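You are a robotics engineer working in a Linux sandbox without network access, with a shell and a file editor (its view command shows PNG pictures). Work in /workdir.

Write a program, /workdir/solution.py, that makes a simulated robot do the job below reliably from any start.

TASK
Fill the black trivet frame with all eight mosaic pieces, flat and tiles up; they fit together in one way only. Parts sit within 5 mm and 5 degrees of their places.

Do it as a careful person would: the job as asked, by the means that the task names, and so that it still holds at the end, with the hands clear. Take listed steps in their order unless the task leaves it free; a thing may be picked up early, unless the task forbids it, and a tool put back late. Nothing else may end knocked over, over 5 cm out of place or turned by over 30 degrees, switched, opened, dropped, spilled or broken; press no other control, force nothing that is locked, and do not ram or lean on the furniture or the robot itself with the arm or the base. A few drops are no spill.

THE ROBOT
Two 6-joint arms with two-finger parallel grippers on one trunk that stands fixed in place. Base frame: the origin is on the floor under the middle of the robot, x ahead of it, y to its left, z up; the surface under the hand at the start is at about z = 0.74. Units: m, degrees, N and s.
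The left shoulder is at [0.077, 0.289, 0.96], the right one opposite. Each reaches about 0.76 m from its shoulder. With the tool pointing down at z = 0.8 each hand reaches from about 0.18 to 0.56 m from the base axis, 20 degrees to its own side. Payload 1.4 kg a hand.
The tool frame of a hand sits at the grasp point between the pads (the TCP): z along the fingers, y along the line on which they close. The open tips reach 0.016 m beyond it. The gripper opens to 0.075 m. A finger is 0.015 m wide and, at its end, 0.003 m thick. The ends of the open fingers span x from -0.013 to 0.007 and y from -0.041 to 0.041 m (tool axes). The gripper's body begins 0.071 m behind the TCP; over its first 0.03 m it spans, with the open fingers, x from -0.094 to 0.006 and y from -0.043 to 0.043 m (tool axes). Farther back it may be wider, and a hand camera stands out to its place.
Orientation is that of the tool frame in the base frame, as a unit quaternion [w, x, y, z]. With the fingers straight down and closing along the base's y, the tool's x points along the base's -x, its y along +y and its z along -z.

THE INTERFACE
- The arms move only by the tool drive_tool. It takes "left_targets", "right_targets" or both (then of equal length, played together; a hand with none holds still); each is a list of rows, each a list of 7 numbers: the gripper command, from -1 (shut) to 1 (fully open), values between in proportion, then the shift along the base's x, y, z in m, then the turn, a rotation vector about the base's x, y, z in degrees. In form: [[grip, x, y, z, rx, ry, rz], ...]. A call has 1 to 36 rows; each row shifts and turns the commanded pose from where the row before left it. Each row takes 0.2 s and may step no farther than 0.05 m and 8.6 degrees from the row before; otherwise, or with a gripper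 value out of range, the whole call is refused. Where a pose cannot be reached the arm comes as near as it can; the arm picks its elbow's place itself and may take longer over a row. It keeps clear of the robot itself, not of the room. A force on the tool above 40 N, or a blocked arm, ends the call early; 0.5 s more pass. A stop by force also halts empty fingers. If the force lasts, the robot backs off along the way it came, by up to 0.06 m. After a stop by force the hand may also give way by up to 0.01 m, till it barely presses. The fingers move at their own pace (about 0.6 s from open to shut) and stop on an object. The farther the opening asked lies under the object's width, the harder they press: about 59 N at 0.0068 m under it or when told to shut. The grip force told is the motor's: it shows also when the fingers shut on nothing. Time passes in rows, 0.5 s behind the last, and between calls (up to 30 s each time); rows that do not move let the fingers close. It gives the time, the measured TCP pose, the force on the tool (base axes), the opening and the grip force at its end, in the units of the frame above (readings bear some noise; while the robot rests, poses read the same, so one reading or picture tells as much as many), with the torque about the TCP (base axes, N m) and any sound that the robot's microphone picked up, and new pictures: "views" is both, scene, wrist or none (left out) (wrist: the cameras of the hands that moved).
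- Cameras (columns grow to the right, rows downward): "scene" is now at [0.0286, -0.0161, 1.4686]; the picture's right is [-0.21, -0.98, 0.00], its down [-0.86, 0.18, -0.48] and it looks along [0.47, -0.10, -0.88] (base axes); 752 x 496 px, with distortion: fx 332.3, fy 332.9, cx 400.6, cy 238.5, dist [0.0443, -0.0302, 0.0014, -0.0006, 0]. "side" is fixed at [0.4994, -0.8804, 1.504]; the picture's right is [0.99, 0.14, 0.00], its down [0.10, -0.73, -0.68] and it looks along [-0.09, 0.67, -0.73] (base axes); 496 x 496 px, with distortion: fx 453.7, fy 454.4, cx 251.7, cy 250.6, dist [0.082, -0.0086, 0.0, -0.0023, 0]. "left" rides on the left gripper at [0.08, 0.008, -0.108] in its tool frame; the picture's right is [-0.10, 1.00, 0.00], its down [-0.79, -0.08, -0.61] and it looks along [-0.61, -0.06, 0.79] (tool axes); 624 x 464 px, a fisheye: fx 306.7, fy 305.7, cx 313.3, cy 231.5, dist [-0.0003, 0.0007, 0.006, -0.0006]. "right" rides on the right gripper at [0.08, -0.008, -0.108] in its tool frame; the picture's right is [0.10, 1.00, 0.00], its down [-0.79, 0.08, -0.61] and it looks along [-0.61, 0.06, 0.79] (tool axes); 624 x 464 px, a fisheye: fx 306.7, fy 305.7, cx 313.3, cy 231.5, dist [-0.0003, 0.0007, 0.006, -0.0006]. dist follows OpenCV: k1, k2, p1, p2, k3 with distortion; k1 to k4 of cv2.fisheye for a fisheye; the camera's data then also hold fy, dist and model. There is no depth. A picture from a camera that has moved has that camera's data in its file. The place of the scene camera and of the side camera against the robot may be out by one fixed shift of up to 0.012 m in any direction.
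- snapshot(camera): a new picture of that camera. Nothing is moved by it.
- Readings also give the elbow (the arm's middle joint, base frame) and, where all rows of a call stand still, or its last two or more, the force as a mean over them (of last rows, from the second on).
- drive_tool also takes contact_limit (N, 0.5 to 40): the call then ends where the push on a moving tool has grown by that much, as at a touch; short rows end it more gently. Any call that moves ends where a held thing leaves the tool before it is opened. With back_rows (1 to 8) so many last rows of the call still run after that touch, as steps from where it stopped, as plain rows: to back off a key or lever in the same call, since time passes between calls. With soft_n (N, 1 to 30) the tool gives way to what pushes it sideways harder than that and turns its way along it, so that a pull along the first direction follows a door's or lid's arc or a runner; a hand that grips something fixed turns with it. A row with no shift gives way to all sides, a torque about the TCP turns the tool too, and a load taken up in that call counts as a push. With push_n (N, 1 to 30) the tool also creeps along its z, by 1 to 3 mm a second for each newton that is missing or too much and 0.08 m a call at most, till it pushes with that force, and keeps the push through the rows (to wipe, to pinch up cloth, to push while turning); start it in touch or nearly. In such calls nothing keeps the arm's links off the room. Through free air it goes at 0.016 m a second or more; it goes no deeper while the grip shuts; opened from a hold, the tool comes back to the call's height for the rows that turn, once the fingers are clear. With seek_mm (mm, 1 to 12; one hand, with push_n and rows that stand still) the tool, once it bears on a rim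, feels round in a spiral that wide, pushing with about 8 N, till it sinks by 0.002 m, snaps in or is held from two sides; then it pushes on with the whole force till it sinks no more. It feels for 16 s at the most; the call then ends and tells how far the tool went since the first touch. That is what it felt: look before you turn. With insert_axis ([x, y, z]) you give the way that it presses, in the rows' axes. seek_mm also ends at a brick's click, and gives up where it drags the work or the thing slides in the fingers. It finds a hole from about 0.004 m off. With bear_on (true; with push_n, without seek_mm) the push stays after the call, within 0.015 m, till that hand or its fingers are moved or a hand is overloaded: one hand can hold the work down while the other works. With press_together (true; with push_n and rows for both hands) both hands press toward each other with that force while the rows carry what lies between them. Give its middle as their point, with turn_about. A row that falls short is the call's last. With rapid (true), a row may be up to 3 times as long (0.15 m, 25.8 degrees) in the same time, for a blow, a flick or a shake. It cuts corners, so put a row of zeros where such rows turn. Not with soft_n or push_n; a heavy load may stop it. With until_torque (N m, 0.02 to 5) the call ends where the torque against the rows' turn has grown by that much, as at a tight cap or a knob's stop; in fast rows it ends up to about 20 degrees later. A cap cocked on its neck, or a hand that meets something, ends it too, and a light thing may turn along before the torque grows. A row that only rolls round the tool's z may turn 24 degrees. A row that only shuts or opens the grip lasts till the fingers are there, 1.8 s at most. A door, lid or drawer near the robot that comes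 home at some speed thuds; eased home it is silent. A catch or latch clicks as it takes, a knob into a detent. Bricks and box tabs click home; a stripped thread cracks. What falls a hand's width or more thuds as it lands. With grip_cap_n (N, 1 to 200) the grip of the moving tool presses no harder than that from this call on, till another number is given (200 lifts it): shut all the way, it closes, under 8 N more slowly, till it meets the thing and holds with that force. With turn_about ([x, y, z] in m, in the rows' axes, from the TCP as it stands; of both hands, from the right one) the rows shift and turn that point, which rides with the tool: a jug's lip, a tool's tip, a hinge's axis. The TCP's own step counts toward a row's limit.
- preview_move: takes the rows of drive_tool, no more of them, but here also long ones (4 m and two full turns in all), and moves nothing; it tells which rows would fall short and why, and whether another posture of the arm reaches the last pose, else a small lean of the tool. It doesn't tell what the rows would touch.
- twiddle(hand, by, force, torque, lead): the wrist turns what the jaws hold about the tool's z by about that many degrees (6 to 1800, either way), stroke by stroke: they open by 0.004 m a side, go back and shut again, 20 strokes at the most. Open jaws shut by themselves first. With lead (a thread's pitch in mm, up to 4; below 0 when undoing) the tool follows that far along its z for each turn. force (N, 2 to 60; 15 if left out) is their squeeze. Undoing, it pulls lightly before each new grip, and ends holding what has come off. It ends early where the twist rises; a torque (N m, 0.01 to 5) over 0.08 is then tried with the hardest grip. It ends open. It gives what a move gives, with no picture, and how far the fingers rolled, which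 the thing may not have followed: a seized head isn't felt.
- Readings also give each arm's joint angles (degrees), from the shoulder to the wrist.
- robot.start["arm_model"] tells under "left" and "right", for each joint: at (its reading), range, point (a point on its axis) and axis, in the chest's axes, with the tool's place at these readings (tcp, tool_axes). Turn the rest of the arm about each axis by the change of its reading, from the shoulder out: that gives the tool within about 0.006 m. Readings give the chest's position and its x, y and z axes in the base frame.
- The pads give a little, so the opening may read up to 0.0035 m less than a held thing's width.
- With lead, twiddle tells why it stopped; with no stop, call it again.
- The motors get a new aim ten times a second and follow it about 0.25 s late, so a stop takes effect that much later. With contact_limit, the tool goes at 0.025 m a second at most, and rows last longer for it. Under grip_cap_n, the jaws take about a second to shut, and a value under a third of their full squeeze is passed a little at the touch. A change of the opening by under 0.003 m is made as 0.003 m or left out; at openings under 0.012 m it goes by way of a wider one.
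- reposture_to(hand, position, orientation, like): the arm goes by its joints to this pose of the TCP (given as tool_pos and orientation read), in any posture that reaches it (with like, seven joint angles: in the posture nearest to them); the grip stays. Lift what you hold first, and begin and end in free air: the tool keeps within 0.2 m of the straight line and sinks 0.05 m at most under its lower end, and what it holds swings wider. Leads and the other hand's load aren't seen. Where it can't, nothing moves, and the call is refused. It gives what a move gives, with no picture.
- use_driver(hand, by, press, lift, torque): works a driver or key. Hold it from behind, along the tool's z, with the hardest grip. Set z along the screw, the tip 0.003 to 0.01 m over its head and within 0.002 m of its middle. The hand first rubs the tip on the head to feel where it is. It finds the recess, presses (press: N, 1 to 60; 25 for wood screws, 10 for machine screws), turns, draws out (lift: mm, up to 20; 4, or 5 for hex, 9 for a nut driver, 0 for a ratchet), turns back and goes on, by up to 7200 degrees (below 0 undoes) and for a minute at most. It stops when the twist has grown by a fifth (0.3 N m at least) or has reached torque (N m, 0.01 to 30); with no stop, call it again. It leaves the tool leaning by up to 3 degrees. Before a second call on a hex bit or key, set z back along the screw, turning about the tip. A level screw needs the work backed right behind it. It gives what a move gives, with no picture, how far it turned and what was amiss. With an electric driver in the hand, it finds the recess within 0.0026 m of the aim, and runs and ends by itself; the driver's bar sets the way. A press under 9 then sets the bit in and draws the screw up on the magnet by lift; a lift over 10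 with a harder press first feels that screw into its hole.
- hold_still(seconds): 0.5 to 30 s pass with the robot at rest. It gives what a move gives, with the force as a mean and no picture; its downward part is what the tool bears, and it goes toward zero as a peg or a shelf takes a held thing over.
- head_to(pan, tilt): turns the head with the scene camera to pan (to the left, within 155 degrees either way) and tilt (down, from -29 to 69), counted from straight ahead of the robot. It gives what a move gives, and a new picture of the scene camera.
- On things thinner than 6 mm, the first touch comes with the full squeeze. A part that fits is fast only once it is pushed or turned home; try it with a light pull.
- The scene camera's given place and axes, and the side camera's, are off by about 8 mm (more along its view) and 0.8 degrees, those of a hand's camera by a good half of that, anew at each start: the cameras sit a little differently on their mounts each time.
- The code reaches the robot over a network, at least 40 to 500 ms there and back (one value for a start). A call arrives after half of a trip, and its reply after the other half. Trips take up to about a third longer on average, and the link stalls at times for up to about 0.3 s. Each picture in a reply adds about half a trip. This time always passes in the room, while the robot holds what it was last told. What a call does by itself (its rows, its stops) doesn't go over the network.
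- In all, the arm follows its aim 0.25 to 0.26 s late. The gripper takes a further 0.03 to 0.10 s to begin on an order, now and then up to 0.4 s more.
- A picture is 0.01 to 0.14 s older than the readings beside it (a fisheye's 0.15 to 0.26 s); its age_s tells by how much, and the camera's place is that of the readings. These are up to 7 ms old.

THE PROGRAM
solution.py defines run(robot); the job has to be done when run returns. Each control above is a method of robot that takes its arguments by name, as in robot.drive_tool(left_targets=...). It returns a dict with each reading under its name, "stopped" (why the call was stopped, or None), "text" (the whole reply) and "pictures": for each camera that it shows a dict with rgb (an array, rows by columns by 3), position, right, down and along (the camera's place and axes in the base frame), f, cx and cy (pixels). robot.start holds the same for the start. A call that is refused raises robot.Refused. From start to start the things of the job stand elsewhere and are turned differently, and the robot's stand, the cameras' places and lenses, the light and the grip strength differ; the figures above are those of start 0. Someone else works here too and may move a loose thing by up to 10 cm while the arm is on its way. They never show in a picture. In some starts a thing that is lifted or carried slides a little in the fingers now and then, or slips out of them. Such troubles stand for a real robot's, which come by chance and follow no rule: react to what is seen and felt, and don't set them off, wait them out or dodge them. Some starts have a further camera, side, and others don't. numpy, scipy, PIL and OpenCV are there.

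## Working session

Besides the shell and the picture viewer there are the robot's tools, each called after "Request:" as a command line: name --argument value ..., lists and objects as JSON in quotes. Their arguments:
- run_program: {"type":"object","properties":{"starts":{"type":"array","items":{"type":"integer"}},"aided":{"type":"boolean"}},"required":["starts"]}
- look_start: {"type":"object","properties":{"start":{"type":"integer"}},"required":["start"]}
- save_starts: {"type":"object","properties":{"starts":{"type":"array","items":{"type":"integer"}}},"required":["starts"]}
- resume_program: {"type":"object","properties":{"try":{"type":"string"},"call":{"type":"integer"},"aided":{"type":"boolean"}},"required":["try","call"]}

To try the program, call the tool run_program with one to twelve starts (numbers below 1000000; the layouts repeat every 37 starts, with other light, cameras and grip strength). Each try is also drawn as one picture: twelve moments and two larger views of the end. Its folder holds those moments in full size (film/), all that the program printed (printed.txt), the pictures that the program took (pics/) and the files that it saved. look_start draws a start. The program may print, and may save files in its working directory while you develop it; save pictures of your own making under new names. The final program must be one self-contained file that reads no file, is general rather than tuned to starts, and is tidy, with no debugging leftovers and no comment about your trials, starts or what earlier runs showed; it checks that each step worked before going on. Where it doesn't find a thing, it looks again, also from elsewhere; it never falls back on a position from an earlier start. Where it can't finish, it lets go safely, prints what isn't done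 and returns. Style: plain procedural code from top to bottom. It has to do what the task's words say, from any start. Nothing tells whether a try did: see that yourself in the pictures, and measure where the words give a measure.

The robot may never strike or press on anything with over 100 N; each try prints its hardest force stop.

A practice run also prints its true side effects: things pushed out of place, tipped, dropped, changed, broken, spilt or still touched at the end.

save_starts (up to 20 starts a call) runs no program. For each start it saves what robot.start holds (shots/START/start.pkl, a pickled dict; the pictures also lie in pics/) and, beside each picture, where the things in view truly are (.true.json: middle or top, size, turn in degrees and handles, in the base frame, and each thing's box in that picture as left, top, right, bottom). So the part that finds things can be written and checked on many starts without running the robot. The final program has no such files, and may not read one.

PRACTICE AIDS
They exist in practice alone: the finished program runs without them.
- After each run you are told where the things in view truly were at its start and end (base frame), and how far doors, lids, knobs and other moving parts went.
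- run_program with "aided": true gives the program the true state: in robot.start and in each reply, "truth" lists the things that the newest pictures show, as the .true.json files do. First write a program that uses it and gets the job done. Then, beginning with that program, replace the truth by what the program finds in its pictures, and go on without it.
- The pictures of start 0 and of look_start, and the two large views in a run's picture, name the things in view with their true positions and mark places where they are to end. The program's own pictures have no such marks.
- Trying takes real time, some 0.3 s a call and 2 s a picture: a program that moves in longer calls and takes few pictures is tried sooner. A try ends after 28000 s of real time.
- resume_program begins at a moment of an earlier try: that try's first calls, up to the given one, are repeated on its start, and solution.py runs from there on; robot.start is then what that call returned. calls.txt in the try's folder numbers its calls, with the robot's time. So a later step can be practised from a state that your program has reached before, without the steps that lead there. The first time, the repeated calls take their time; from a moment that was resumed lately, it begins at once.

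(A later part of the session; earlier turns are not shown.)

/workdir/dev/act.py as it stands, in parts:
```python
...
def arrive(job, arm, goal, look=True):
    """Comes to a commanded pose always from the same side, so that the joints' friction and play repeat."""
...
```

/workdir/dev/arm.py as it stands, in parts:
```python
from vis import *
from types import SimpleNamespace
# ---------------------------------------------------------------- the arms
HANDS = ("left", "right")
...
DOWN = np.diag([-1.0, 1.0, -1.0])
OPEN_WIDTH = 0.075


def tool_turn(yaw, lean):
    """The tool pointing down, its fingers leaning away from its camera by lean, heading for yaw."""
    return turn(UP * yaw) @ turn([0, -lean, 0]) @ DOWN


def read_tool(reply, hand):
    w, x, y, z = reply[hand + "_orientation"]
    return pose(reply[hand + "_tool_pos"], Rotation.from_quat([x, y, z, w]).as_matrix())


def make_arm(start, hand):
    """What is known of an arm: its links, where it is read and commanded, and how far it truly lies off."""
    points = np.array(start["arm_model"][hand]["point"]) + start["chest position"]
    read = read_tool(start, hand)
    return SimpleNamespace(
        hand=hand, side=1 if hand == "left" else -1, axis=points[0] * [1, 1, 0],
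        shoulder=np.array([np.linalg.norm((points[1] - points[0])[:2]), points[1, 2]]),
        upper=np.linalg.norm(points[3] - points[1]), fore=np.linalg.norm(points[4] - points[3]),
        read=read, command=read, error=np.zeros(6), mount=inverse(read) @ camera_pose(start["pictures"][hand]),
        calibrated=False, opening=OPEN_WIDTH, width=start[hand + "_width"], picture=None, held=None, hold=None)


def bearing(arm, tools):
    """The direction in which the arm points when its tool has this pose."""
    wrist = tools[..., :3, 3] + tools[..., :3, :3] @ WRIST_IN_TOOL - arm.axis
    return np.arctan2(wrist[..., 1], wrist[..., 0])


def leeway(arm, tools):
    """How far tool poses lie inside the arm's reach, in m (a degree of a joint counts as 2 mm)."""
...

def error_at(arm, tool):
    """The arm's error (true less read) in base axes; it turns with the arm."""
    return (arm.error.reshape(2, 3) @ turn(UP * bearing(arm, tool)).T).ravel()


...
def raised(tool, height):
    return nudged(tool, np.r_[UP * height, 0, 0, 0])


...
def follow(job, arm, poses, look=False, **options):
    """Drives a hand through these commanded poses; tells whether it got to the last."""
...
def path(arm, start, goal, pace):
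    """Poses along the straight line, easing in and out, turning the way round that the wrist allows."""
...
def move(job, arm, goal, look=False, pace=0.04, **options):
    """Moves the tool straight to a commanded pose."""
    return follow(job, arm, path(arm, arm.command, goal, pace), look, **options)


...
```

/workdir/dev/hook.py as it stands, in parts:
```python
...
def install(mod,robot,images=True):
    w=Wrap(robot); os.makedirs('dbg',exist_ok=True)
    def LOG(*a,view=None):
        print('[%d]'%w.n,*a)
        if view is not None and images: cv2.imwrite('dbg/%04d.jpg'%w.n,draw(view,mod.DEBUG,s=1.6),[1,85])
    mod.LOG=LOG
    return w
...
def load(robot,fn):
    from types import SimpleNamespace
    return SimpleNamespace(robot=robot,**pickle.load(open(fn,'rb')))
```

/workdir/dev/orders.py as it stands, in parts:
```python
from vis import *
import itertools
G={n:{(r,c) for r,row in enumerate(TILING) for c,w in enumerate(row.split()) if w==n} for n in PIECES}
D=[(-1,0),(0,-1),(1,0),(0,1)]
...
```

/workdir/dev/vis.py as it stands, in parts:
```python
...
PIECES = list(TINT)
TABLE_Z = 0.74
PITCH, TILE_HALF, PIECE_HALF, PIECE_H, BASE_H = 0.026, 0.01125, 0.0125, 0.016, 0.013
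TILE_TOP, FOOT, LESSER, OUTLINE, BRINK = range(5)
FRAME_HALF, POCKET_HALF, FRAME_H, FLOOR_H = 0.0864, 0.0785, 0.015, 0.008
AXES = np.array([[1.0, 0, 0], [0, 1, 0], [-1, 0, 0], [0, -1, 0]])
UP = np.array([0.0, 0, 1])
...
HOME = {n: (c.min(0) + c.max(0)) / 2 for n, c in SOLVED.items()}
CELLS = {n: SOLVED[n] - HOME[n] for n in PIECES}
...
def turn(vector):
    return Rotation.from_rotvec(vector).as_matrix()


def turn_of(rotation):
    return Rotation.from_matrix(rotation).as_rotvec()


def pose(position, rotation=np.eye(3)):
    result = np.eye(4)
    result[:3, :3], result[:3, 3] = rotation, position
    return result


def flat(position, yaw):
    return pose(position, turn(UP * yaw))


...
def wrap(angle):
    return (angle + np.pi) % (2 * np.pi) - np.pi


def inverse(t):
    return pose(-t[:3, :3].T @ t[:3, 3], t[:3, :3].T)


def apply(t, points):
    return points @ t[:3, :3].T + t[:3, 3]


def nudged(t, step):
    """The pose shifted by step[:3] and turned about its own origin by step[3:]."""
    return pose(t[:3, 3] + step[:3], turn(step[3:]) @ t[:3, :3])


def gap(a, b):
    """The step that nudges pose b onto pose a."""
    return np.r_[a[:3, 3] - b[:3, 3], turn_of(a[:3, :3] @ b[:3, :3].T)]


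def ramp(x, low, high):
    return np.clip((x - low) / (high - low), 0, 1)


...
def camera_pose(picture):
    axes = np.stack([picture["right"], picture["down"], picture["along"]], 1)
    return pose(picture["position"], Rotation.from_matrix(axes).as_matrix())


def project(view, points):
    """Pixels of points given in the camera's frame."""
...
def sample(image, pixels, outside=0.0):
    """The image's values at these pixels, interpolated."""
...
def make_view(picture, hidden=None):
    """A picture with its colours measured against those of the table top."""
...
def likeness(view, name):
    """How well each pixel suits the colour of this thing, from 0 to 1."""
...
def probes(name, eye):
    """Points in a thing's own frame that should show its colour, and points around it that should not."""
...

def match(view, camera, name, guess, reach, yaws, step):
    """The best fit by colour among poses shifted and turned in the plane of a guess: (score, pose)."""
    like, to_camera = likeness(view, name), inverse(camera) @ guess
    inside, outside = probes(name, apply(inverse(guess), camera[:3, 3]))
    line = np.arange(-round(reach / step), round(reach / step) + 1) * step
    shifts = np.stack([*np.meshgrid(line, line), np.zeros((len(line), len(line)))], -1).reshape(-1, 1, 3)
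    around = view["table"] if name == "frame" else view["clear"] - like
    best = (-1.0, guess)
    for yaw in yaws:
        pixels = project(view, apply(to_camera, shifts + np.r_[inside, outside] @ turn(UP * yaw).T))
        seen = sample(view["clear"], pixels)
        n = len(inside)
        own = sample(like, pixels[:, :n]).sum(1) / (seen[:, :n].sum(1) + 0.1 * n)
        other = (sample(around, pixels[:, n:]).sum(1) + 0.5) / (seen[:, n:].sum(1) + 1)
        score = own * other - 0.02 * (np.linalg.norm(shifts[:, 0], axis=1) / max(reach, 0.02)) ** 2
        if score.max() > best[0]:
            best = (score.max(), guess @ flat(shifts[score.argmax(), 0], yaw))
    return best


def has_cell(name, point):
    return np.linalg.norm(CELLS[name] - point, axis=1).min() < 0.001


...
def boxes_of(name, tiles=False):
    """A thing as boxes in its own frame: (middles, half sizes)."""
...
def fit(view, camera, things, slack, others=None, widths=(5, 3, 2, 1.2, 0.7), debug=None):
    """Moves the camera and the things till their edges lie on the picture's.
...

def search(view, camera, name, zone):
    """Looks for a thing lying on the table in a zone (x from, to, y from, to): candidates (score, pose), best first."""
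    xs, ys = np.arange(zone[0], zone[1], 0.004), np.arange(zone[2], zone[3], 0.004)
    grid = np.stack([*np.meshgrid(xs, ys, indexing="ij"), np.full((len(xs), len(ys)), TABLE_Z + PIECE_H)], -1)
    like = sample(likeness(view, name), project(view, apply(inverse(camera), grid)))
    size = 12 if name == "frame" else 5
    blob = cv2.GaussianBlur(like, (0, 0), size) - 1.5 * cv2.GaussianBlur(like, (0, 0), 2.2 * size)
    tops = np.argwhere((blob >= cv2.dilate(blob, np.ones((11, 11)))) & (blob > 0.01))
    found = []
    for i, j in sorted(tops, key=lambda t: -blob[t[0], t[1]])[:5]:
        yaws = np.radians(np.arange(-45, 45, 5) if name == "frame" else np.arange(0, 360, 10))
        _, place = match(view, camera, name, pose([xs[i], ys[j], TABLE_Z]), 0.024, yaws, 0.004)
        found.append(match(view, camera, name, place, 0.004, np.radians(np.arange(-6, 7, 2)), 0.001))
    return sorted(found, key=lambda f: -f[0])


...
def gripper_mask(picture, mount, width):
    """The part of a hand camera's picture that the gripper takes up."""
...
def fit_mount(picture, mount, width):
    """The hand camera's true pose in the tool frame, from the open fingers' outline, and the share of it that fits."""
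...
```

Request:
run_program --starts '[9]'

```text
start 9: the program ran to its end; ended at 94 s after 37 calls; force stops 0; side effects: none; picture: runs/009_start9/film.png
truly, at the start (base frame, m): trivet frame middle [0.501, -0.108, 0.747], turned -5.0 degrees; mosaic piece middle [0.353, -0.251, 0.748], turned -57.0 degrees; mosaic piece middle [0.461, 0.195, 0.748], turned -170.0 degrees; mosaic piece middle [0.603, -0.414, 0.748], turned -119.0 degrees; mosaic piece middle [0.321, -0.056, 0.748], turned 5.0 degrees; mosaic piece middle [0.466, -0.321, 0.748], turned -45.0 degrees; mosaic piece middle [0.593, 0.225, 0.748], turned 159.0 degrees; mosaic piece middle [0.409, -0.477, 0.748], turned -39.0 degrees; mosaic piece middle [0.466, 0.065, 0.748], turned 162.0 degrees
truly, at the end (base frame, m): trivet frame middle [0.501, -0.108, 0.747], turned -5.0 degrees; mosaic piece middle [0.353, -0.251, 0.748], turned -57.0 degrees; mosaic piece middle [0.461, 0.195, 0.748], turned -170.0 degrees; mosaic piece middle [0.603, -0.414, 0.748], turned -119.0 degrees; mosaic piece middle [0.321, -0.06, 0.748], turned 5.0 degrees; mosaic piece middle [0.466, -0.321, 0.748], turned -45.0 degrees; mosaic piece middle [0.593, 0.225, 0.748], turned 159.0 degrees; mosaic piece middle [0.409, -0.477, 0.748], turned -39.0 degrees; mosaic piece middle [0.466, 0.065, 0.748], turned 162.0 degrees; leaflet middle [0.721, -0.14, 0.873], turned 90.0 degrees
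5/0.89', 'yellow': '35/1.00', 'teal': '60/0.86'}
  e [0.18 1.24 0.47 0.23 0.15 0.29]
[17] held teal (57, 0.7465873812907149) [-0.6 -1.1  0.9 -0.7 -0.8  0.2]
[17] look {'frame': '31/0.98', 'yellow': '35/0.99'}
depth 0.002 width 0.0502 true depth 1.5440872688752827
[18] held teal (59, 0.7388805699075535) [ 0.  -0.4  0.1  0.6 -0.   0.2]
[18] look {'frame': '41/0.98', 'yellow': '36/1.00'}
[19] held teal (58, 0.728541195017952) [ 0.3  0.1 -0.3 -0.1  0.3 -0.2]
[19] look {'frame': '43/0.93', 'yellow': '36/1.00'}
  after shake width 0.0502 true depth 1.8031215739266229
[20] held teal (56, 0.8077138957814174) [ 0.5 -0.1 -1.  -0.4  0.4 -0.1]
[20] look {'frame': '33/0.94', 'yellow': '36/0.97'}
[22] look {'frame': '44/0.92', 'yellow': '36/1.00', 'teal': '60/0.81'}
[23] look {'frame': '27/0.99', 'yellow': '35/1.00', 'teal': '60/0.85'}
  e [ 0.19 -0.57 -2.65 -0.07  0.26 -0.05]
[24] look {'frame': '24/0.90', 'yellow': '33/0.99', 'teal': '60/0.84'}
  e [ 0.56 -0.31 -0.06 -0.   -0.27 -0.17]
[25] held teal (55, 0.8397781776905213) [ 0.5 -0.  -0.9 -0.5  0.3 -0.2]
[25] look {'frame': '29/0.92', 'yellow': '33/1.00'}
depth 0.004 width 0.0502 true depth 4.631319600217145
[26] held teal (56, 0.8097690466929094) [-0.2  0.   0.4  0.2 -0.1  0.1]
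[26] look {'frame': '40/0.93', 'yellow': '36/1.00'}
[27] held teal (57, 0.7526133342667497) [-1.8  0.2  2.6  2.1 -1.6  0.7]
[27] look {'frame': '40/0.95', 'yellow': '36/1.00'}
  after shake width 0.0502 true depth 2.5035670246409856
[28] held teal (55, 0.8192089864223904) [ 1.9 -0.1 -2.8 -2.4  1.6 -0.7]
[28] look {'frame': '29/0.90', 'yellow': '34/0.98'}
[30] look {'frame': '41/0.92', 'yellow': '36/1.00', 'teal': '60/0.84'}
[31] look {'frame': '25/0.94', 'yellow': '32/1.00', 'teal': '60/0.82'}
  e [-0.76 -1.24 -2.47 -0.    0.16  0.1 ]
[32] look {'frame': '23/0.88', 'yellow': '33/1.00', 'teal': '60/0.87'}
  e [ 0.38  0.07 -0.06  0.01  0.21 -0.23]
[33] held teal (55, 0.8144799625461495) [-0.3 -0.1  0.1 -0.4 -0.2  0. ]
[33] look {'frame': '29/0.95', 'yellow': '33/0.97'}
depth 0.006 width 0.0502 true depth 5.8112758964656255
[34] held teal (56, 0.7293745301903508) [-0.7 -0.   1.1  0.5 -0.6  0.2]
[34] look {'frame': '38/0.96', 'yellow': '36/1.00'}
[35] held teal (56, 0.7639669326424626) [ 0.4 -0.1 -0.5 -0.   0.3 -0.1]
[35] look {'frame': '41/0.94', 'yellow': '36/1.00'}
  after shake width 0.0502 true depth 5.369614007262876
[36] held teal (55, 0.8334881491275778) [ 0.3  0.2 -0.5 -0.6  0.2 -0.2]
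[36] look {'frame': '30/0.93', 'yellow': '34/0.98'}
```

```bash
cd /workdir/dev; cat > t8.py <<'EOF'
from act import *
import pickle
out=pickle.load(open('../runs/009_start9/close.pkl','rb'))
ims=[]
for k in(0,1,4,6):
    nm,p,camera,things,m,w=out[k]; s=4
    v=make_view(p,gripper_mask(p,m,w))
    c=project(v,apply(inverse(camera)@things[nm],UP*.01)).astype(int)
    im=cv2.resize((255*(v['rgb'][...,::-1]/255.)**.7).astype(np.uint8),None,fx=s,fy=s,interpolation=cv2.INTER_CUBIC)
    im=cv2.copyMakeBorder(im,600,600,600,600,0)
    ims.append(im[600+c[1]*s-300:,600+c[0]*s-400:][:600,:800])
cv2.imwrite('z.png',np.vstack([np.hstack(ims[:2]),np.hstack(ims[2:])]))
EOF
python3 t8.py
```

```text
(no output)
```

View /workdir/dev/z.png

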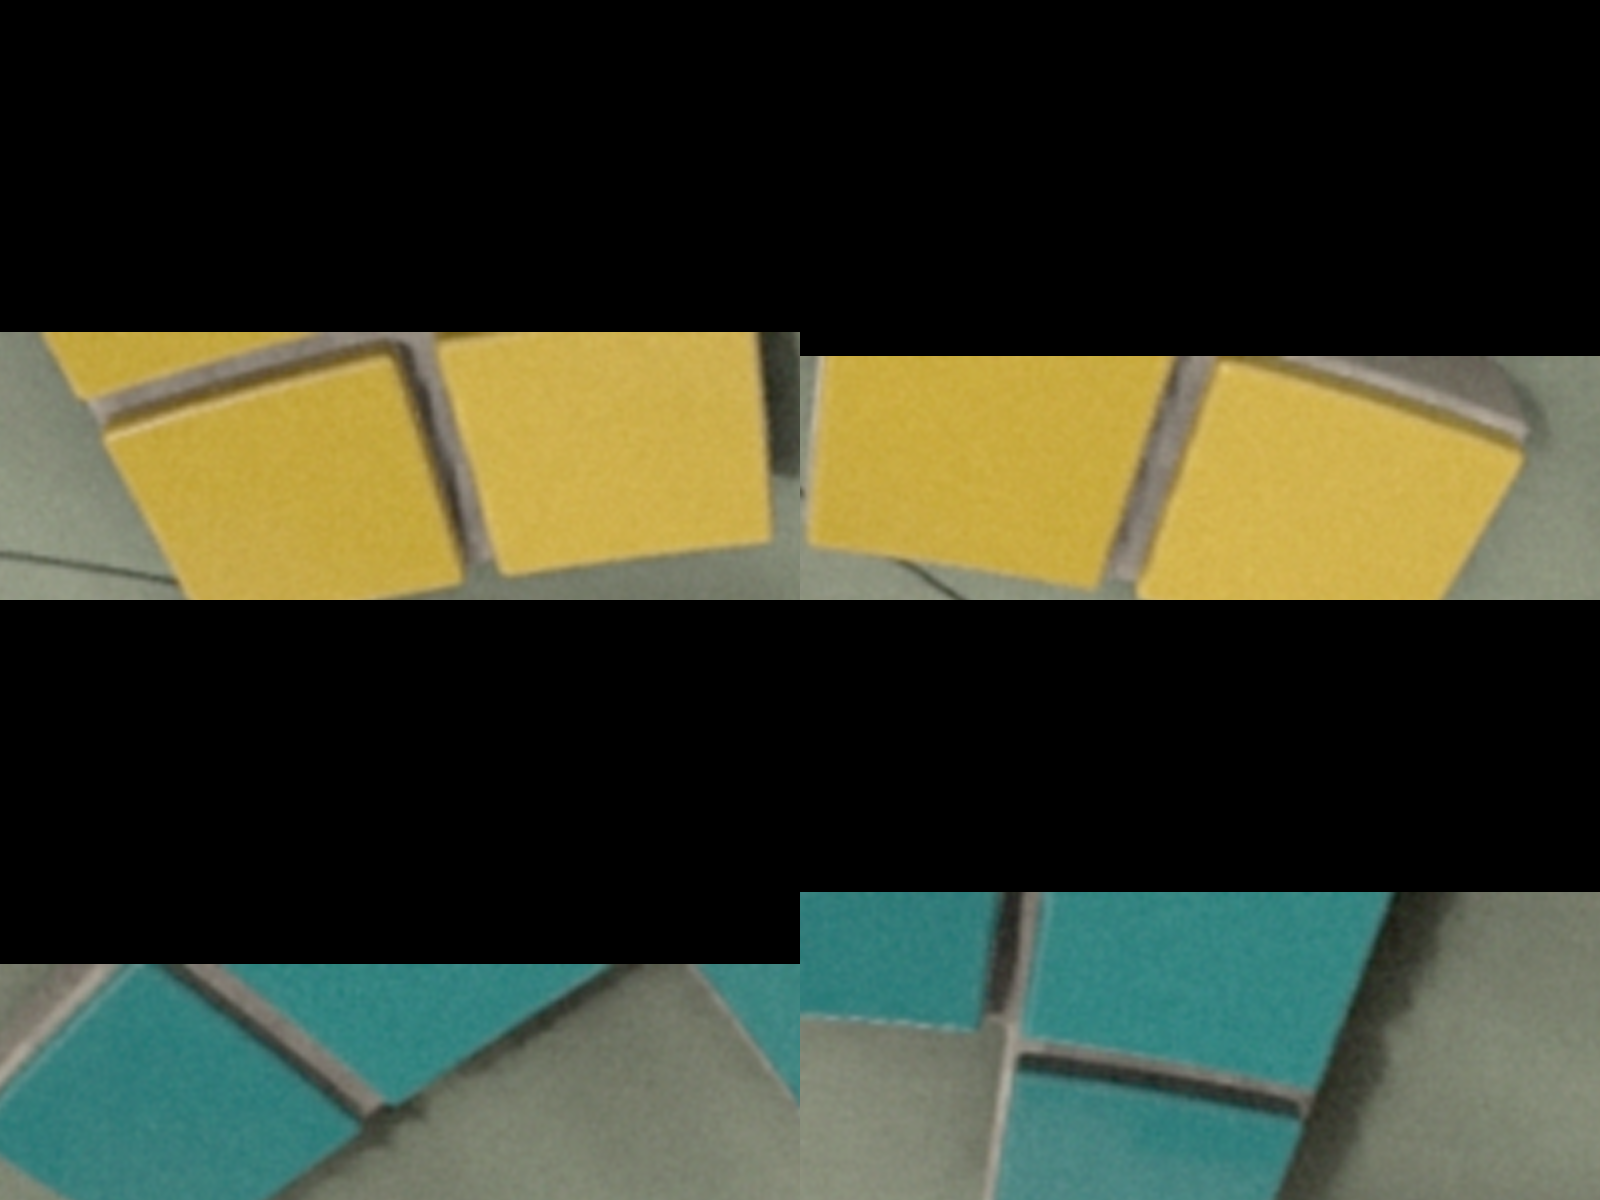

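```bash
cd /workdir; cat > solution.py <<'EOF'
import sys; sys.path.insert(0,'/workdir/dev')
import arm as A, hook, pickle
from act import *
U=np.array([1e3,1e3,1e3,57.3,57.3,57.3])
def run(robot):
    robot=hook.install(A,robot)
    job=hook.load(robot,'/workdir/runs/007_start9/state_teal.pkl'); a=job.arms['right']
    base=raised(a.command,.03); move(job,a,base)
    rng=np.random.default_rng(0)
    R=turn(UP*bearing(a,base))
    loc=lambda g:(g.reshape(2,3)@R).ravel()*U
    def rep(tag,v): v=np.array(v); print(tag,'mean',v.mean(0),'sd',v.std(0))
    for mode in('arrive','arrive+relax','slow','plain','dither'):
        at=[];dr=[];dr2=[]
        for k in range(8):
            goal=nudged(base,np.r_[rng.uniform(-.002,.002,3),0,0,0])
            if mode.startswith('arrive'): arrive(job,a,goal,False)
            elif mode=='slow':
                back=nudged(goal,np.r_[R@[0,-.006,.01],0,0,.03]); move(job,a,back); move(job,a,goal,pace=.0015)
            elif mode=='plain':
                move(job,a,nudged(goal,np.r_[rng.uniform(-.005,.005,2),.01,0,0,0])); move(job,a,goal,pace=.006)
            else:
                ps=[nudged(goal,np.r_[R@[0,.004*s,.01*(1-i/8)],0,0,.015*s]) for i,s in enumerate((1,1,-.8,-.8,.55,.55,-.35,-.35,0))]
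                move(job,a,ps[0]); follow(job,a,ps[1:])
            at.append(loc(gap(a.read,goal))); r0=a.read
            c=a.command
            if 'relax' in mode:
                g=loc(gap(a.read,a.command))/U; g[[0,2,4]]=0; c=nudged(c,(g.reshape(2,3)@R.T).ravel())
            follow(job,a,[c]*3); dr2.append(loc(gap(a.read,r0)))
            move(job,a,raised(c,-.008),pace=.004,contact_limit=5); dr.append(loc(gap(a.read,r0)))
        rep(mode+' at',at); rep('   rest',dr2); rep('   drift',dr); rep('   total',np.array(at)+dr)
EOF
```

```text
(no output)
```

Request:
resume_program --try "runs/007_start9" --call 30 --aided true

```text
start 9: the program ran to its end; ended at 300 s after 145 calls; force stops 0; side effects: tv teal is still touched; picture: runs/010_start9/film.png
truly, at the start (base frame, m): trivet frame middle [0.501, -0.108, 0.747], turned -5.0 degrees; mosaic piece middle [0.353, -0.251, 0.748], turned -57.0 degrees; mosaic piece middle [0.461, 0.195, 0.748], turned -170.0 degrees; mosaic piece middle [0.603, -0.414, 0.748], turned -119.0 degrees; mosaic piece middle [0.321, -0.056, 0.748], turned 5.0 degrees; mosaic piece middle [0.466, -0.321, 0.748], turned -45.0 degrees; mosaic piece middle [0.593, 0.225, 0.748], turned 159.0 degrees; mosaic piece middle [0.409, -0.477, 0.748], turned -39.0 degrees; mosaic piece middle [0.466, 0.065, 0.748], turned 162.0 degrees
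truly, at the end (base frame, m): trivet frame middle [0.501, -0.108, 0.747], turned -5.0 degrees; mosaic piece middle [0.353, -0.251, 0.748], turned -57.0 degrees; mosaic piece middle [0.461, 0.195, 0.748], turned -170.0 degrees; mosaic piece middle [0.603, -0.414, 0.748], turned -119.0 degrees; mosaic piece middle [0.511, -0.147, 0.795], turned -4.0 degrees; mosaic piece middle [0.549, -0.149, 0.756], turned -5.0 degrees; mosaic piece middle [0.593, 0.225, 0.748], turned 159.0 degrees; mosaic piece middle [0.409, -0.477, 0.748], turned -39.0 degrees; mosaic piece middle [0.466, 0.065, 0.748], turned 162.0 degrees; leaflet middle [0.721, -0.14, 0.873], turned 90.0 degrees; gift carton front top flap middle [0.941, -0.215, 0.742], turned to 0.0 degrees (shut 90.0, open 0.0)
truly, parts that move: gift carton front top flap turns from 90 (shut) to 0 (open) degrees: 0 at the start, 0 to 0 on the way, 0 at the end; gift carton back top flap turns from 90 (shut) to 0 (open) degrees: 0 at the start, 0 to 0 on the way, 0 at the end; gift carton left top flap turns from 90 (shut) to 0 (open) degrees: 0 at the start, 0 to 0 on the way, 0 at the end
8 0.04 0.18 0.06]
   total mean [ 0.34 -0.2  -4.37  0.02 -0.02  0.09] sd [0.9  0.92 1.98 0.09 0.18 0.22]
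   !call 97 drive_tool stopped in row 4 (right hand): the force on the tool changed by as much as was asked; the commanded pose now lies on the row's line, as far along as the tool got []
   !call 105 drive_tool stopped in row 4 (right hand): the force on the tool changed by as much as was asked; the commanded pose now lies on the row's line, as far along as the tool got []
   !call 113 drive_tool stopped in row 4 (right hand): the force on the tool changed by as much as was asked; the commanded pose now lies on the row's line, as far along as the tool got []
plain at mean [ 0.19 -0.25  0.32  0.    0.1  -0.04] sd [0.97 1.16 1.36 0.16 0.2  0.26]
   rest mean [-0.09 -0.01 -0.09 -0.    0.03 -0.  ] sd [0.04 0.06 0.06 0.04 0.05 0.  ]
   drift mean [-0.08  0.21 -6.84 -0.   -0.09 -0.01] sd [1.13 0.47 1.3  0.09 0.18 0.09]
   total mean [ 0.11 -0.04 -6.52 -0.    0.01 -0.05] sd [1.6  1.14 0.98 0.13 0.15 0.24]
   !call 121 drive_tool stopped in row 4 (right hand): the force on the tool changed by as much as was asked; the commanded pose now lies on the row's line, as far along as the tool got []
   !call 125 drive_tool stopped in row 2 (right hand): the force on the tool changed by as much as was asked; the commanded pose now lies on the row's line, as far along as the tool got []
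   !call 129 drive_tool stopped in row 4 (right hand): the force on the tool changed by as much as was asked; the commanded pose now lies on the row's line, as far along as the tool got []
   !call 133 drive_tool stopped in row 2 (right hand): the force on the tool changed by as much as was asked; the commanded pose now lies on the row's line, as far along as the tool got []
   !call 137 drive_tool stopped in row 4 (right hand): the force on the tool changed by as much as was asked; the commanded pose now lies on the row's line, as far along as the tool got []
   !call 145 drive_tool stopped in row 4 (right hand): the force on the tool changed by as much as was asked; the commanded pose now lies on the row's line, as far along as the tool got []
dither at mean [-0.03 -0.04 -0.09  0.02  0.08 -0.09] sd [0.99 1.12 1.41 0.13 0.13 0.14]
   rest mean [ 0.11  0.12 -0.2   0.02 -0.02  0.  ] sd [0.79 0.49 0.82 0.03 0.09 0.06]
   drift mean [ 0.09  0.15 -4.98  0.01 -0.02  0.  ] sd [0.68 0.49 2.89 0.03 0.21 0.07]
   total mean [ 0.06  0.12 -5.07  0.02  0.06 -0.09] sd [1.16 1.16 3.25 0.14 0.22 0.17]
```

```bash
cd /workdir; grep -c '!call' runs/010_start9/printed.txt; grep -v '!call' runs/010_start9/printed.txt | head -14
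```

```text
23
arrive at mean [ 0.69 -0.68  1.06  0.02 -0.13 -0.12] sd [0.86 0.79 1.04 0.19 0.19 0.17]
   rest mean [-0.02  0.07 -0.06 -0.   -0.   -0.  ] sd [0.14 0.09 0.17 0.02 0.06 0.  ]
   drift mean [-0.62  0.52 -6.55 -0.02  0.04  0.07] sd [0.69 0.71 1.98 0.07 0.2  0.09]
   total mean [ 0.07 -0.17 -5.49 -0.01 -0.09 -0.06] sd [0.99 0.5  2.1  0.16 0.26 0.16]
arrive+relax at mean [-0.24  0.23  1.58  0.03  0.04 -0.18] sd [0.66 0.87 1.35 0.11 0.19 0.15]
   rest mean [ 0.4   0.34  0.12  0.03 -0.1   0.04] sd [0.57 0.72 0.52 0.06 0.11 0.05]
   drift mean [ 0.37  0.37 -4.79 -0.01 -0.04  0.07] sd [0.79 0.97 2.88 0.09 0.14 0.08]
   total mean [ 0.13  0.6  -3.21  0.02  0.   -0.1 ] sd [0.87 1.58 2.8  0.16 0.16 0.2 ]
slow at mean [ 0.4  -0.45  0.99 -0.02 -0.13  0.15] sd [0.88 0.9  1.09 0.11 0.2  0.21]
   rest mean [ 0.06  0.05 -0.01 -0.01  0.01 -0.  ] sd [0.11 0.11 0.17 0.04 0.01 0.  ]
   drift mean [-0.06  0.26 -5.36  0.03  0.11 -0.06] sd [1.14 0.44 2.08 0.04 0.18 0.06]
   total mean [ 0.34 -0.2  -4.37  0.02 -0.02  0.09] sd [0.9  0.92 1.98 0.09 0.18 0.22]
plain at mean [ 0.19 -0.25  0.32  0.    0.1  -0.04] sd [0.97 1.16 1.36 0.16 0.2  0.26]
   rest mean [-0.09 -0.01 -0.09 -0.    0.03 -0.  ] sd [0.04 0.06 0.06 0.04 0.05 0.  ]
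```

```bash
cd /workdir/dev
python3 - <<'EOF'
s=open('vis.py').read()
a=s.index('def match('); b=s.index('def has_cell')
s=s[:a]+'''def match(view, camera, things, pivot, reach, yaws, step):
    """Shifts and turns a group of things in the plane of the pose pivot till their colours fit: (score, things)."""
    line = np.arange(-round(reach / step), round(reach / step) + 1) * step
    shifts = np.stack([*np.meshgrid(line, line), np.zeros((len(line), len(line)))], -1).reshape(-1, 1, 3)
    scores, weights = np.zeros((2, len(yaws), len(shifts)))
    for name, place in things.items():
        like = likeness(view, name)
        around = view["table"] if name == "frame" else view["clear"] - like
        inside, outside = probes(name, apply(inverse(place), camera[:3, 3]))
        points, n = apply(inverse(pivot) @ place, np.r_[inside, outside]), len(inside)
        for k, yaw in enumerate(yaws):
            pixels = project(view, apply(inverse(camera) @ pivot, shifts + points @ turn(UP * yaw).T))
            seen = sample(view["clear"], pixels)
            own = sample(like, pixels[:, :n]).sum(1)
            other = (sample(around, pixels[:, n:]).sum(1) + 0.5) / (seen[:, n:].sum(1) + 1)
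            scores[k] += own * other
            weights[k] += seen[:, :n].sum(1) + 0.1 * n
    scores = scores / weights - 0.02 * (np.linalg.norm(shifts[:, 0], axis=1) / max(reach, 0.02)) ** 2
    k, i = np.unravel_index(scores.argmax(), scores.shape)
    moved = pivot @ flat(shifts[i, 0], yaws[k]) @ inverse(pivot)
    return scores[k, i], {n: moved @ t for n, t in things.items()}


'''+s[b:]
a=s.index("        _, place = match(view, camera, name, pose([xs[i]"); b=s.index("    return sorted(found")
s=s[:a]+'''        place = pose([xs[i], ys[j], level])
        place = match(view, camera, {name: place}, place, 0.024, yaws, 0.004)[1][name]
        score, best = match(view, camera, {name: place}, place, 0.004, np.radians(np.arange(-6, 7, 2)), 0.001)
        found.append((score, best[name]))
'''+s[b:]
s=s.replace("def search(view, camera, name, zone):","def search(view, camera, name, zone, level=TABLE_Z):").replace("np.full((len(xs), len(ys)), TABLE_Z + PIECE_H)","np.full((len(xs), len(ys)), level + PIECE_H)")
s=s.replace("0.026, 0.01125, 0.0125","0.026, 0.0114, 0.0125")
open('vis.py','w').write(s)

s=open('arm.py').read()
a=s.index('def error_at(')
s=s[:a]+'''def corrected(arm, tools, sign):
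    """Tool poses with the arm's error (true less read; it turns with the arm) added or taken off."""
    swing = turn(UP * np.reshape(bearing(arm, tools), (-1, 1)))
    result = tools.reshape(-1, 4, 4).copy()
    result[:, :3, :3] = turn(sign * swing @ arm.error[3:]) @ result[:, :3, :3]
    result[:, :3, 3] += sign * swing @ arm.error[:3]
    return result.reshape(tools.shape)


def true_tool(arm):
    return corrected(arm, arm.read, 1)


def as_read(arm, tools):
    """What the arm reads when its tool truly has these poses."""
    return corrected(arm, tools, -1)


def shifted(t, shift):
    return pose(t[:3, 3] + shift, t[:3, :3])


def outward(arm, tool):
    way = bearing(arm, tool)
    return np.array([np.cos(way), np.sin(way), 0])


def distance_from(arm, t):
    return np.linalg.norm((t[:3, 3] - arm.axis)[:2])


def drawn_in(arm, tool, margin=0.006):
    """The pose, brought toward the arm's base as far as it takes to reach it."""
    while leeway(arm, tool) < margin and distance_from(arm, tool) > 0.35:
        tool = shifted(tool, -0.002 * outward(arm, tool))
    return tool


# ---------------------------------------------------------------- moving

class Trouble(Exception):
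    """A step did not work out."""


def take_reply(job, reply):
    for arm in job.arms.values():
        arm.read, arm.width = read_tool(reply, arm.hand), reply[arm.hand + "_width"]
    job.reply = reply


def follow(job, arm, poses, **options):
    """Drives a hand through these commanded poses and lets it come to rest; tells whether it got to the last."""
    poses = list(poses) + [poses[-1]]
    while poses:
        batch, poses = poses[:36], poses[36:]
        steps = [gap(b, a) for a, b in zip([arm.command] + batch, batch)]
        grip = float(np.clip(2 * arm.opening / OPEN_WIDTH - 1, -1, 1))
        rows = [[grip, *s[:3].tolist(), *np.degrees(s[3:]).tolist()] for s in steps]
        reply = job.robot.drive_tool(**{arm.hand + "_targets": rows}, **options)
        take_reply(job, reply)
        if reply["stopped"] or "out of reach" in reply["text"]:
            arm.command = arm.read
            return False
        arm.command = batch[-1]
    return True


def path(arm, start, goal, pace):
    """Poses from start to goal, easing in and out, swinging about the arm's base and turning as the wrist allows."""
    ends, ways, rolls = [], [], []
    for tool in (start, goal):
        ways.append(np.arctan2(*(tool[:3, 3] - arm.axis)[[1, 0]]))
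        ends.append(flat([0, 0, 0], -ways[-1]) @ pose(-arm.axis) @ tool)
        rolls.append(wrap(heading(tool) - bearing(arm, tool)) + bearing(arm, tool) - ways[-1])
    swing, roll, shift = ways[1] - ways[0], rolls[1] - rolls[0], (ends[1] - ends[0])[:3, 3]
    rest = turn_of(turn(-UP * roll) @ ends[1][:3, :3] @ ends[0][:3, :3].T)
    length = np.hypot(np.linalg.norm(shift), swing * max(ends[0][0, 3], ends[1][0, 3]))
    count = int(1.5 * max(length / pace, np.degrees(abs(swing + roll) + np.linalg.norm(rest)) / 8)) + 1
    shares = np.arange(1, count + 1) / count
    return [flat(arm.axis, ways[0] + s * swing)
            @ pose(ends[0][:3, 3] + s * shift, turn(UP * roll * s) @ turn(rest * s) @ ends[0][:3, :3])
            for s in shares * shares * (3 - 2 * shares)]


def move(job, arm, goal, pace=0.015, **options):
    """Moves the tool to a commanded pose nearby."""
    return follow(job, arm, path(arm, arm.command, goal, pace), **options)


def lowest_point(arm, tool):
    if arm.held:
        return apply(tool @ arm.hold, CELLS[arm.held])[:, 2].min()
    return apply(tool, TIP)[2]


def travel(job, arm, goal):
    """Takes the tool truly to about this pose, above the things on the table and clear of those further back."""
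    goal = drawn_in(arm, as_read(arm, goal))
    level = TABLE_Z + (CARRY_HEIGHT if arm.held else 0.06)
    highs = [drawn_in(arm, shifted(t, UP * max(0, level - lowest_point(arm, corrected(arm, t, 1)))), 0.002)
             for t in (arm.command, goal)]
    inner = []
    if abs(bearing(arm, highs[0]) - bearing(arm, highs[1])) > 0.2:
        inner = [shifted(t, -outward(arm, t) * max(0, distance_from(arm, t) - SWING_RADIUS)) for t in highs]
    stops = [arm.command, highs[0], *inner, highs[1], goal]
    poses = [p for a, b in zip(stops, stops[1:]) if np.abs(gap(a, b)).max() > 1e-4
             for p in path(arm, a, b, 0.03 if arm.held else 0.045)]
    return follow(job, arm, poses or [goal])


def steer(job, arm, goal, across=0.0015, upright=0.001, tries=4, **options):
    """Brings the tool truly to a pose nearby, making up for friction by the readings; tells whether it got there."""
    aim = as_read(arm, goal)
    for _ in range(tries):
        free = move(job, arm, aim, pace=0.008, **options)
        miss = gap(goal, true_tool(arm))
        if np.linalg.norm(miss[:2]) < across and abs(miss[2]) < upright:
            return True
        if not free:
            break
        aim = nudged(as_read(arm, goal), np.clip(gap(aim, as_read(arm, goal)) + 0.7 * miss, -TRIM, TRIM))
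    return False


def set_opening(job, arm, opening):
    arm.opening = opening
    follow(job, arm, [arm.command])


def park(job, arm):
    """Lifts the hand and swings it out to its own side, out of the way and of the scene camera's view."""
    way = arm.side * np.radians(60)
    goal = pose(arm.axis + [0.28 * np.cos(way), 0.28 * np.sin(way), TABLE_Z + 0.17], tool_turn(way, 0))
    for _ in range(3):
        if np.linalg.norm(gap(goal, arm.read)[:3]) > 0.03:
            travel(job, arm, goal)


def call_on(job, arm):
    """Clears the way for this arm."""
    for other in job.arms.values():
        if other is not arm:
            park(job, other)


# ---------------------------------------------------------------- looking

ON_TABLE = np.array([0.02, 0.02, 1e-5, 1e-4, 1e-4, 0.2])
IN_POCKET = np.array([0.0015, 0.0015, 1e-5, 1e-4, 1e-4, 0.03])
ANYHOW = np.array([0.02, 0.02, 0.01, 0.1, 0.1, 0.2])
FIXED = np.full(6, 1e-6)


def hand_view(job, arm):
    take_reply(job, job.robot.snapshot(camera=arm.hand))
    picture = job.reply["pictures"][arm.hand]
    return make_view(picture, gripper_mask(picture, arm.mount, arm.width))


def see_held(arm, view):
    """Measures how the piece sits in the fingers, and masks it in the view; tells whether it was made out."""
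    name, camera = arm.held, arm.mount
    slack = {"camera": FIXED, name: np.array([0.002, 0.002, 0.002, 0.03, 0.04, 0.03])}
    _, found, quality = fit(view, camera, {name: arm.hold}, slack, widths=(2, 1.2, 0.7), debug=DEBUG)
    hold, (count, share) = found[name], quality[name]
    if share < 0.8:
        slack[name] = np.array([0.005, 0.003, 0.005, 0.05, 0.15, 0.05])
        for sink, pitch in itertools.product((0, 0.004), (0, -0.15, 0.15)):
            guess = pose(TIP, turn([0, pitch, 0])) @ pose(-TIP) @ shifted(arm.hold, -sink * arm.hold[:3, 2])
            score, guess = match(view, camera, {name: guess}, guess, 0.009, [0.0], 0.0015)
            _, found, quality = fit(view, camera, guess, slack, widths=(3, 2, 1.2, 0.7))
            if score > 0.25 and quality[name][1] > share + 0.06:
                hold, (count, share) = found[name], quality[name]
    LOG("held", name, "%d/%.2f" % (count, share), gap(hold, arm.hold) * UNITS)
    seen = count >= 10 and share > 0.55
    if seen:
        arm.hold = hold
    corners = np.array(list(itertools.product((-1, 1), repeat=3)))
    for middle, half in zip(*boxes_of(name)):
        pixels = project(view, apply(inverse(camera) @ arm.hold, middle + corners * (half + 0.0012)))
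        cv2.fillConvexPoly(view["clear"], cv2.convexHull(np.round(pixels).astype(np.int32)), 0)
    return seen


def look(job, arm, reach=0.012, view=None):
    """Updates the hand's true pose and the places of the things near it; returns the names of those made out."""
    DEBUG.clear()
    view = view or hand_view(job, arm)
    KEEP(job, arm, reach, view)
    seen = [arm.held] if arm.held and see_held(arm, view) else []
    tool = true_tool(arm)
    camera = tool @ arm.mount
    tray = {n: job.things[n] for n in ["frame"] + job.placed if n in job.things}
    loose = {n: t for n, t in job.things.items() if n not in tray and n != arm.held}
    yaws = np.radians(np.arange(-9, 10, 3) if reach < 0.03 else np.arange(-15, 16, 5))
    guesses = {}
    for name, place in loose.items():
        if np.linalg.norm(gap(place, tool)[:2]) < 0.22:
            span = reach if name in job.checked else max(reach, 0.03)
            score, guess = match(view, camera, {name: place}, place, span, yaws, max(span / 14, 0.0015))
            if score > 0.35:
                guesses.update(guess)
    options = [guesses]
    if tray and np.linalg.norm(gap(tray["frame"], tool)[:2]) < 0.3:
        span = reach if "frame" in job.checked else max(reach, 0.03)
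        score, guess = match(view, camera, tray, tray["frame"], span, yaws, max(span / 14, 0.0015))
        options = [{**guesses, **tray}] + [{**guesses, **guess}] * int(score > 0.2)
    moved = gap(arm.read, arm.sighted)
    doubt = min(1.0, np.linalg.norm(moved[:3]) / 0.3 + np.linalg.norm(moved[3:]) / 2)
    slack = {n: IN_POCKET if n in tray else ANYHOW if n in job.askew else ON_TABLE for n in job.things}
    slack["frame"] = ON_TABLE
    slack["camera"] = np.array([1e-5, 1e-5, 0.001 + 0.008 * doubt, 0.004 + 0.03 * doubt, 0.004 + 0.03 * doubt, 1e-5])
    best = (0, camera, {}, {})
    for things in options:
        for _ in range(2):
            held = dict(slack)
            if "frame" in things:
                held["frame"], held["camera"] = FIXED, np.maximum(slack["camera"], ON_TABLE)
            others = {n: t for n, t in {**tray, **loose}.items() if n not in things}
            marks = {}
            fitted, places, quality = fit(view, camera, things, held, others, debug=marks)
            good = [n for n, (count, share) in quality.items() if count >= 12 and share > 0.65]
            in_tray = np.array([quality[n] for n in things if n in tray] or [(0, 0)])
            if in_tray[:, 0].sum() >= 20 and in_tray.prod(1).sum() > 0.62 * in_tray[:, 0].sum():
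                good = [n for n in things if n in good or n in tray]
            else:
                good = [n for n in good if n not in tray]
            if len(good) == len(things):
                break
            things = {n: things[n] for n in good}
        worth = sum(quality[n][0] * (quality[n][1] - 0.5) for n in good)
        if worth > best[0]:
            best = (worth, fitted, {n: places[n] for n in good}, quality, marks)
    _, fitted, found, quality = best[:4]
    DEBUG.update(best[4] if found else {})
    LOG("look", " ".join("%s %d/%.2f" % (n, *quality[n]) for n in found), view=view)
    if found:
        update_map(job, arm, fitted @ inverse(arm.mount), found)
    return seen + list(found)


def update_map(job, arm, tool, found):
    """Enters what a picture showed: the map is laid so that the hand stands where it is read."""
    swing = np.median([gap(job.things[n], t)[5] for n, t in found.items()])
    swing = np.clip(swing + gap(tool, arm.read)[5], -0.1, 0.1) - gap(tool, arm.read)[5]
    laid = flat(arm.read[:3, 3] * [1, 1, 0], swing) @ pose(-tool[:3, 3] * [1, 1, 0])
    found = {n: laid @ t for n, t in found.items()}
    arm.error = (gap(laid @ tool, arm.read).reshape(2, 3) @ turn(UP * bearing(arm, arm.read))).ravel()
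    arm.sighted = arm.read
    anchors = [n for n in found if n in job.checked] or list(found)
    shift = np.median([gap(found[n], job.things[n])[:3] for n in anchors], 0) * [1, 1, 0]
    job.things = {n: found.get(n, shifted(t, shift)) for n, t in job.things.items()}
    job.ground_origin = job.ground_origin + shift[:2]
    job.checked |= set(found)


def calibrate(job, arm):
    """Finds where the hand's camera truly sits."""
    picture = job.robot.snapshot(camera=arm.hand)["pictures"][arm.hand]
    mount, share = fit_mount(picture, inverse(arm.read) @ camera_pose(picture), arm.width)
    LOG("mount", arm.hand, gap(mount, arm.mount) * UNITS, "%.2f" % share)
    if share > 0.55:
        arm.mount, arm.calibrated = mount, True


DEBUG = {}
UNITS = np.array([1e3, 1e3, 1e3, 57.3, 57.3, 57.3])
def LOG(*a, **k): pass
def KEEP(*a, **k): pass
'''
s=s.replace("from types import SimpleNamespace","import itertools\nfrom types import SimpleNamespace")
s=s.replace("OPEN_WIDTH = 0.075\n","OPEN_WIDTH = 0.075\nTIP = np.array([0.0056, 0.0, 0.016])\nCARRY_HEIGHT = 0.042\nSWING_RADIUS = 0.42\nTRIM = np.array([0.003, 0.003, 0.003, 0.01, 0.01, 0.01])\n")
s=s.replace("picture=None, held=None","sighted=np.eye(4), held=None")
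s=s.replace('''def read_tool(''','''def heading(tools):
    return np.arctan2(-tools[..., 0, 1], tools[..., 1, 1])


def read_tool(''')
open('arm.py','w').write(s)
EOF
cat > plan.py <<'EOF'
from arm import *
# ---------------------------------------------------------------- choosing grips and routes

ORDER = ["white", "green", "teal", "orange", "grey", "yellow", "red", "blue"]
GRIP_DEPTH = 0.007
LEANS = np.radians([5, 15, 22, 28, 34, 40])
FINGER = np.array([[x, y * thick, z] for z, back, thick in ((0.016, -0.0034, 0.0033), (0.008, -0.011, 0.0046),
                                                            (0.0, -0.018, 0.006), (-0.012, -0.03, 0.0085))
                   for x in (0.0056, (0.0056 + back) / 2, back) for y in (0, 1)])
GROUND_STEP = 0.005
RELAY_COST = 2.5


def grips_of(name):
    """Ways to hold a piece: the tool's poses in the piece's frame, the widths gripped, and how awkward each is."""
    cells, grips = CELLS[name], []
    for quarter, (ahead, across) in enumerate(zip(AXES, PITCH * np.roll(AXES, -1, 0))):
        runs = [(c + (n - 1) / 2 * across, n) for c in cells for n in (1, 2)
                if has_cell(name, c + (n - 1) * across) and not has_cell(name, c - across)
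                and not has_cell(name, c + n * across)]
        runs += [((a + b) / 2, n) for a, n in runs for b, m in runs
                 if n == m and np.linalg.norm(b - a - PITCH * ahead) < 0.001]
        for middle, count in runs:
            lever = np.sqrt(np.mean(((cells - middle) ** 2).sum(1)))
            for lean in LEANS:
                rotation = tool_turn(quarter * np.pi / 2, lean)
                tip = middle - ahead * (0.007 - 0.008 * lean) + UP * (PIECE_H - GRIP_DEPTH)
                awkward = (lever / 0.035) ** 2 + abs((cells.mean(0) - middle) @ ahead) / 0.03
                grips.append((pose(tip - rotation @ TIP, rotation), count * PITCH - 0.001,
                              awkward + (np.degrees(lean) - 12) ** 2 / 250))
    return tuple(np.array(column) for column in zip(*grips))


GRIPS = {n: grips_of(n) for n in PIECES}


def finger_points(*openings):
    one = np.concatenate([FINGER + [0, opening / 2, 0] for opening in openings])
    return np.r_[one, one * [1, -1, 1]]


def clearance(points, things):
    """How far the nearest of these points stays from the things."""
    least = 1.0
    for name, place in things.items():
        middles, halves = boxes_of(name)
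        outside = np.abs(apply(inverse(place), points)[:, None] - middles) - halves
        least = min(least, outside.max(-1).min())
    return least


def headroom(points, things):
    """How far these points can sink before one of them meets a thing or the table."""
    least = (points[:, 2] - TABLE_Z).min()
    for name, place in things.items():
        middles, halves = boxes_of(name)
        outside = np.abs(apply(inverse(place), points)[:, None] - middles)[..., :2] - halves[:, :2]
        above = outside.max(-1).min(-1) < 0.002
        if above.any():
            least = min(least, apply(inverse(place), points[above])[:, 2].min() - 2 * halves[0, 2])
    return least


def others_than(job, name):
    return {n: t for n, t in job.things.items() if n != name}


def seat_of(frame, name):
    return frame @ pose(HOME[name] + UP * FLOOR_H)


def reach_cost(arm, tools):
    """How awkward these true tool poses are for the arm; infinite where it cannot take them."""
    tools = as_read(arm, tools)
    margin = leeway(arm, tools)
    roll = np.degrees(wrap(heading(tools) - bearing(arm, tools)))
    cramped = ramp(np.linalg.norm((tools[..., :3, 3] - 0.24 * tools[..., :3, 2] - arm.axis)[..., :2], axis=-1), 0.24, 0.14)
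    return np.where(margin > 0.004, (roll / 90) ** 2 + 5 * ramp(margin, 0.03, 0.004) ** 2 + 6 * cramped ** 2, np.inf)


def seating_costs(arm, name, frame):
    """For each grip, how awkward it is to seat the piece with it."""
    grips, _, awkward = GRIPS[name]
    return reach_cost(arm, seat_of(frame, name) @ grips) + awkward


def choose_quarter(job):
    """Turns the map's frame by the quarter that puts the pieces' seats best within reach."""
    frames = [job.things["frame"] @ flat([0, 0, 0], q * np.pi / 2) for q in range(4)]
    costs = [sum(min(50, *(seating_costs(arm, n, frame).min() for arm in job.arms.values())) for n in PIECES)
             for frame in frames]
    arm = min(job.arms.values(), key=lambda a: distance_from(a, frames[0]))
    costs = [c + 2 * abs(outward(arm, pose(f[:3, 3], DOWN)) @ f[:3, 1]) for c, f in zip(costs, frames)]
    LOG("quarter", np.round(costs, 1))
    job.things["frame"] = frames[int(np.argmin(costs))]


def free_spots(job, name):
    """Poses on the bare table where the piece could be set down for a new grip, and what speaks against each."""
    points = np.array([[x, y, TABLE_Z] for x in np.arange(0.24, 0.56, 0.02) for y in np.arange(-0.56, 0.4, 0.02)])
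    radius = np.linalg.norm(CELLS[name], axis=1).max() + 0.018
    room = sample(job.ground, (points[:, 1::-1] - job.ground_origin[::-1]) / GROUND_STEP) - 0.012
    for other, place in others_than(job, name).items():
        middles, halves = boxes_of(other)
        if other == "frame":
            middles, halves = np.zeros((1, 3)), np.full((1, 3), FRAME_HALF)
        outside = np.maximum(np.abs(apply(inverse(place), points)[:, None] - middles) - halves, 0)[..., :2]
        room = np.minimum(room, np.linalg.norm(outside, axis=-1).min(1) - (0 if other in job.checked else 0.008))
    room -= radius
    spots = [(flat(p, yaw), 3 * ramp(r, 0.04, 0.005) ** 2 + 8 * ramp(p[0], 0.44, 0.6) ** 2)
             for p, r in zip(points, room) if r > 0.005 for yaw in np.radians(np.arange(0, 360, 30))]
    return tuple(np.array(column) for column in zip(*spots)) if spots else (np.zeros((0, 4, 4)), np.zeros(0))


def routes(job, name):
    """For each hand and grip, the cost of getting the held piece to its seat, and the spot to set it down on first
    (None if it can be seated at once)."""
    grips, _, awkward = GRIPS[name]
    spots, against = free_spots(job, name)
    direct = {h: seating_costs(arm, name, job.things["frame"]) + job.shunned[name, h] for h, arm in job.arms.items()}
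    if not len(spots):
        return {h: (direct[h], [None] * len(grips)) for h in HANDS}
    at_spots = {h: reach_cost(arm, spots[:, None] @ grips) + 0.2 * awkward for h, arm in job.arms.items()}
    onward = direct
    for _ in range(2):
        worth = np.minimum(*((at_spots[h] + onward[h]).min(1) for h in HANDS)) + against + RELAY_COST
        by_spot = {h: at_spots[h] + worth[:, None] for h in HANDS}
        onward = {h: np.minimum(direct[h], by_spot[h].min(0)) for h in HANDS}
    return {h: (onward[h], [None if d <= o else spots[i] for d, o, i in zip(direct[h], onward[h], by_spot[h].argmin(0))])
            for h in HANDS}


def plan(job, name, hands=HANDS):
    """The hand and grip to take the piece with, or None if there is none."""
    grips, widths, awkward = GRIPS[name]
    tools, others, onward = job.things[name] @ grips, others_than(job, name), routes(job, name)
    room = np.array([clearance(apply(t, finger_points(w, w + 0.014)), others) for t, w in zip(tools, widths)])
    tight = np.where(room > 0.001, 4 * ramp(room, 0.008, 0.001) ** 2, np.inf)
    costs = np.array([reach_cost(job.arms[h], tools) + tight + 0.2 * awkward + job.shunned[name, h] + onward[h][0]
                      for h in hands])
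    row, grip = np.unravel_index(costs.argmin(), costs.shape)
    if np.isinf(costs[row, grip]):
        return None
    LOG("plan", name, hands[row], grip, "lean %d" % np.degrees(LEANS[grip % len(LEANS)]), "cost %.1f" % costs[row, grip],
        "direct" if onward[hands[row]][1][grip] is None else onward[hands[row]][1][grip][:2, 3])
    return SimpleNamespace(arm=job.arms[hands[row]], grip=grip, spot=onward[hands[row]][1][grip])
EOF
```

```text
(no output)
```

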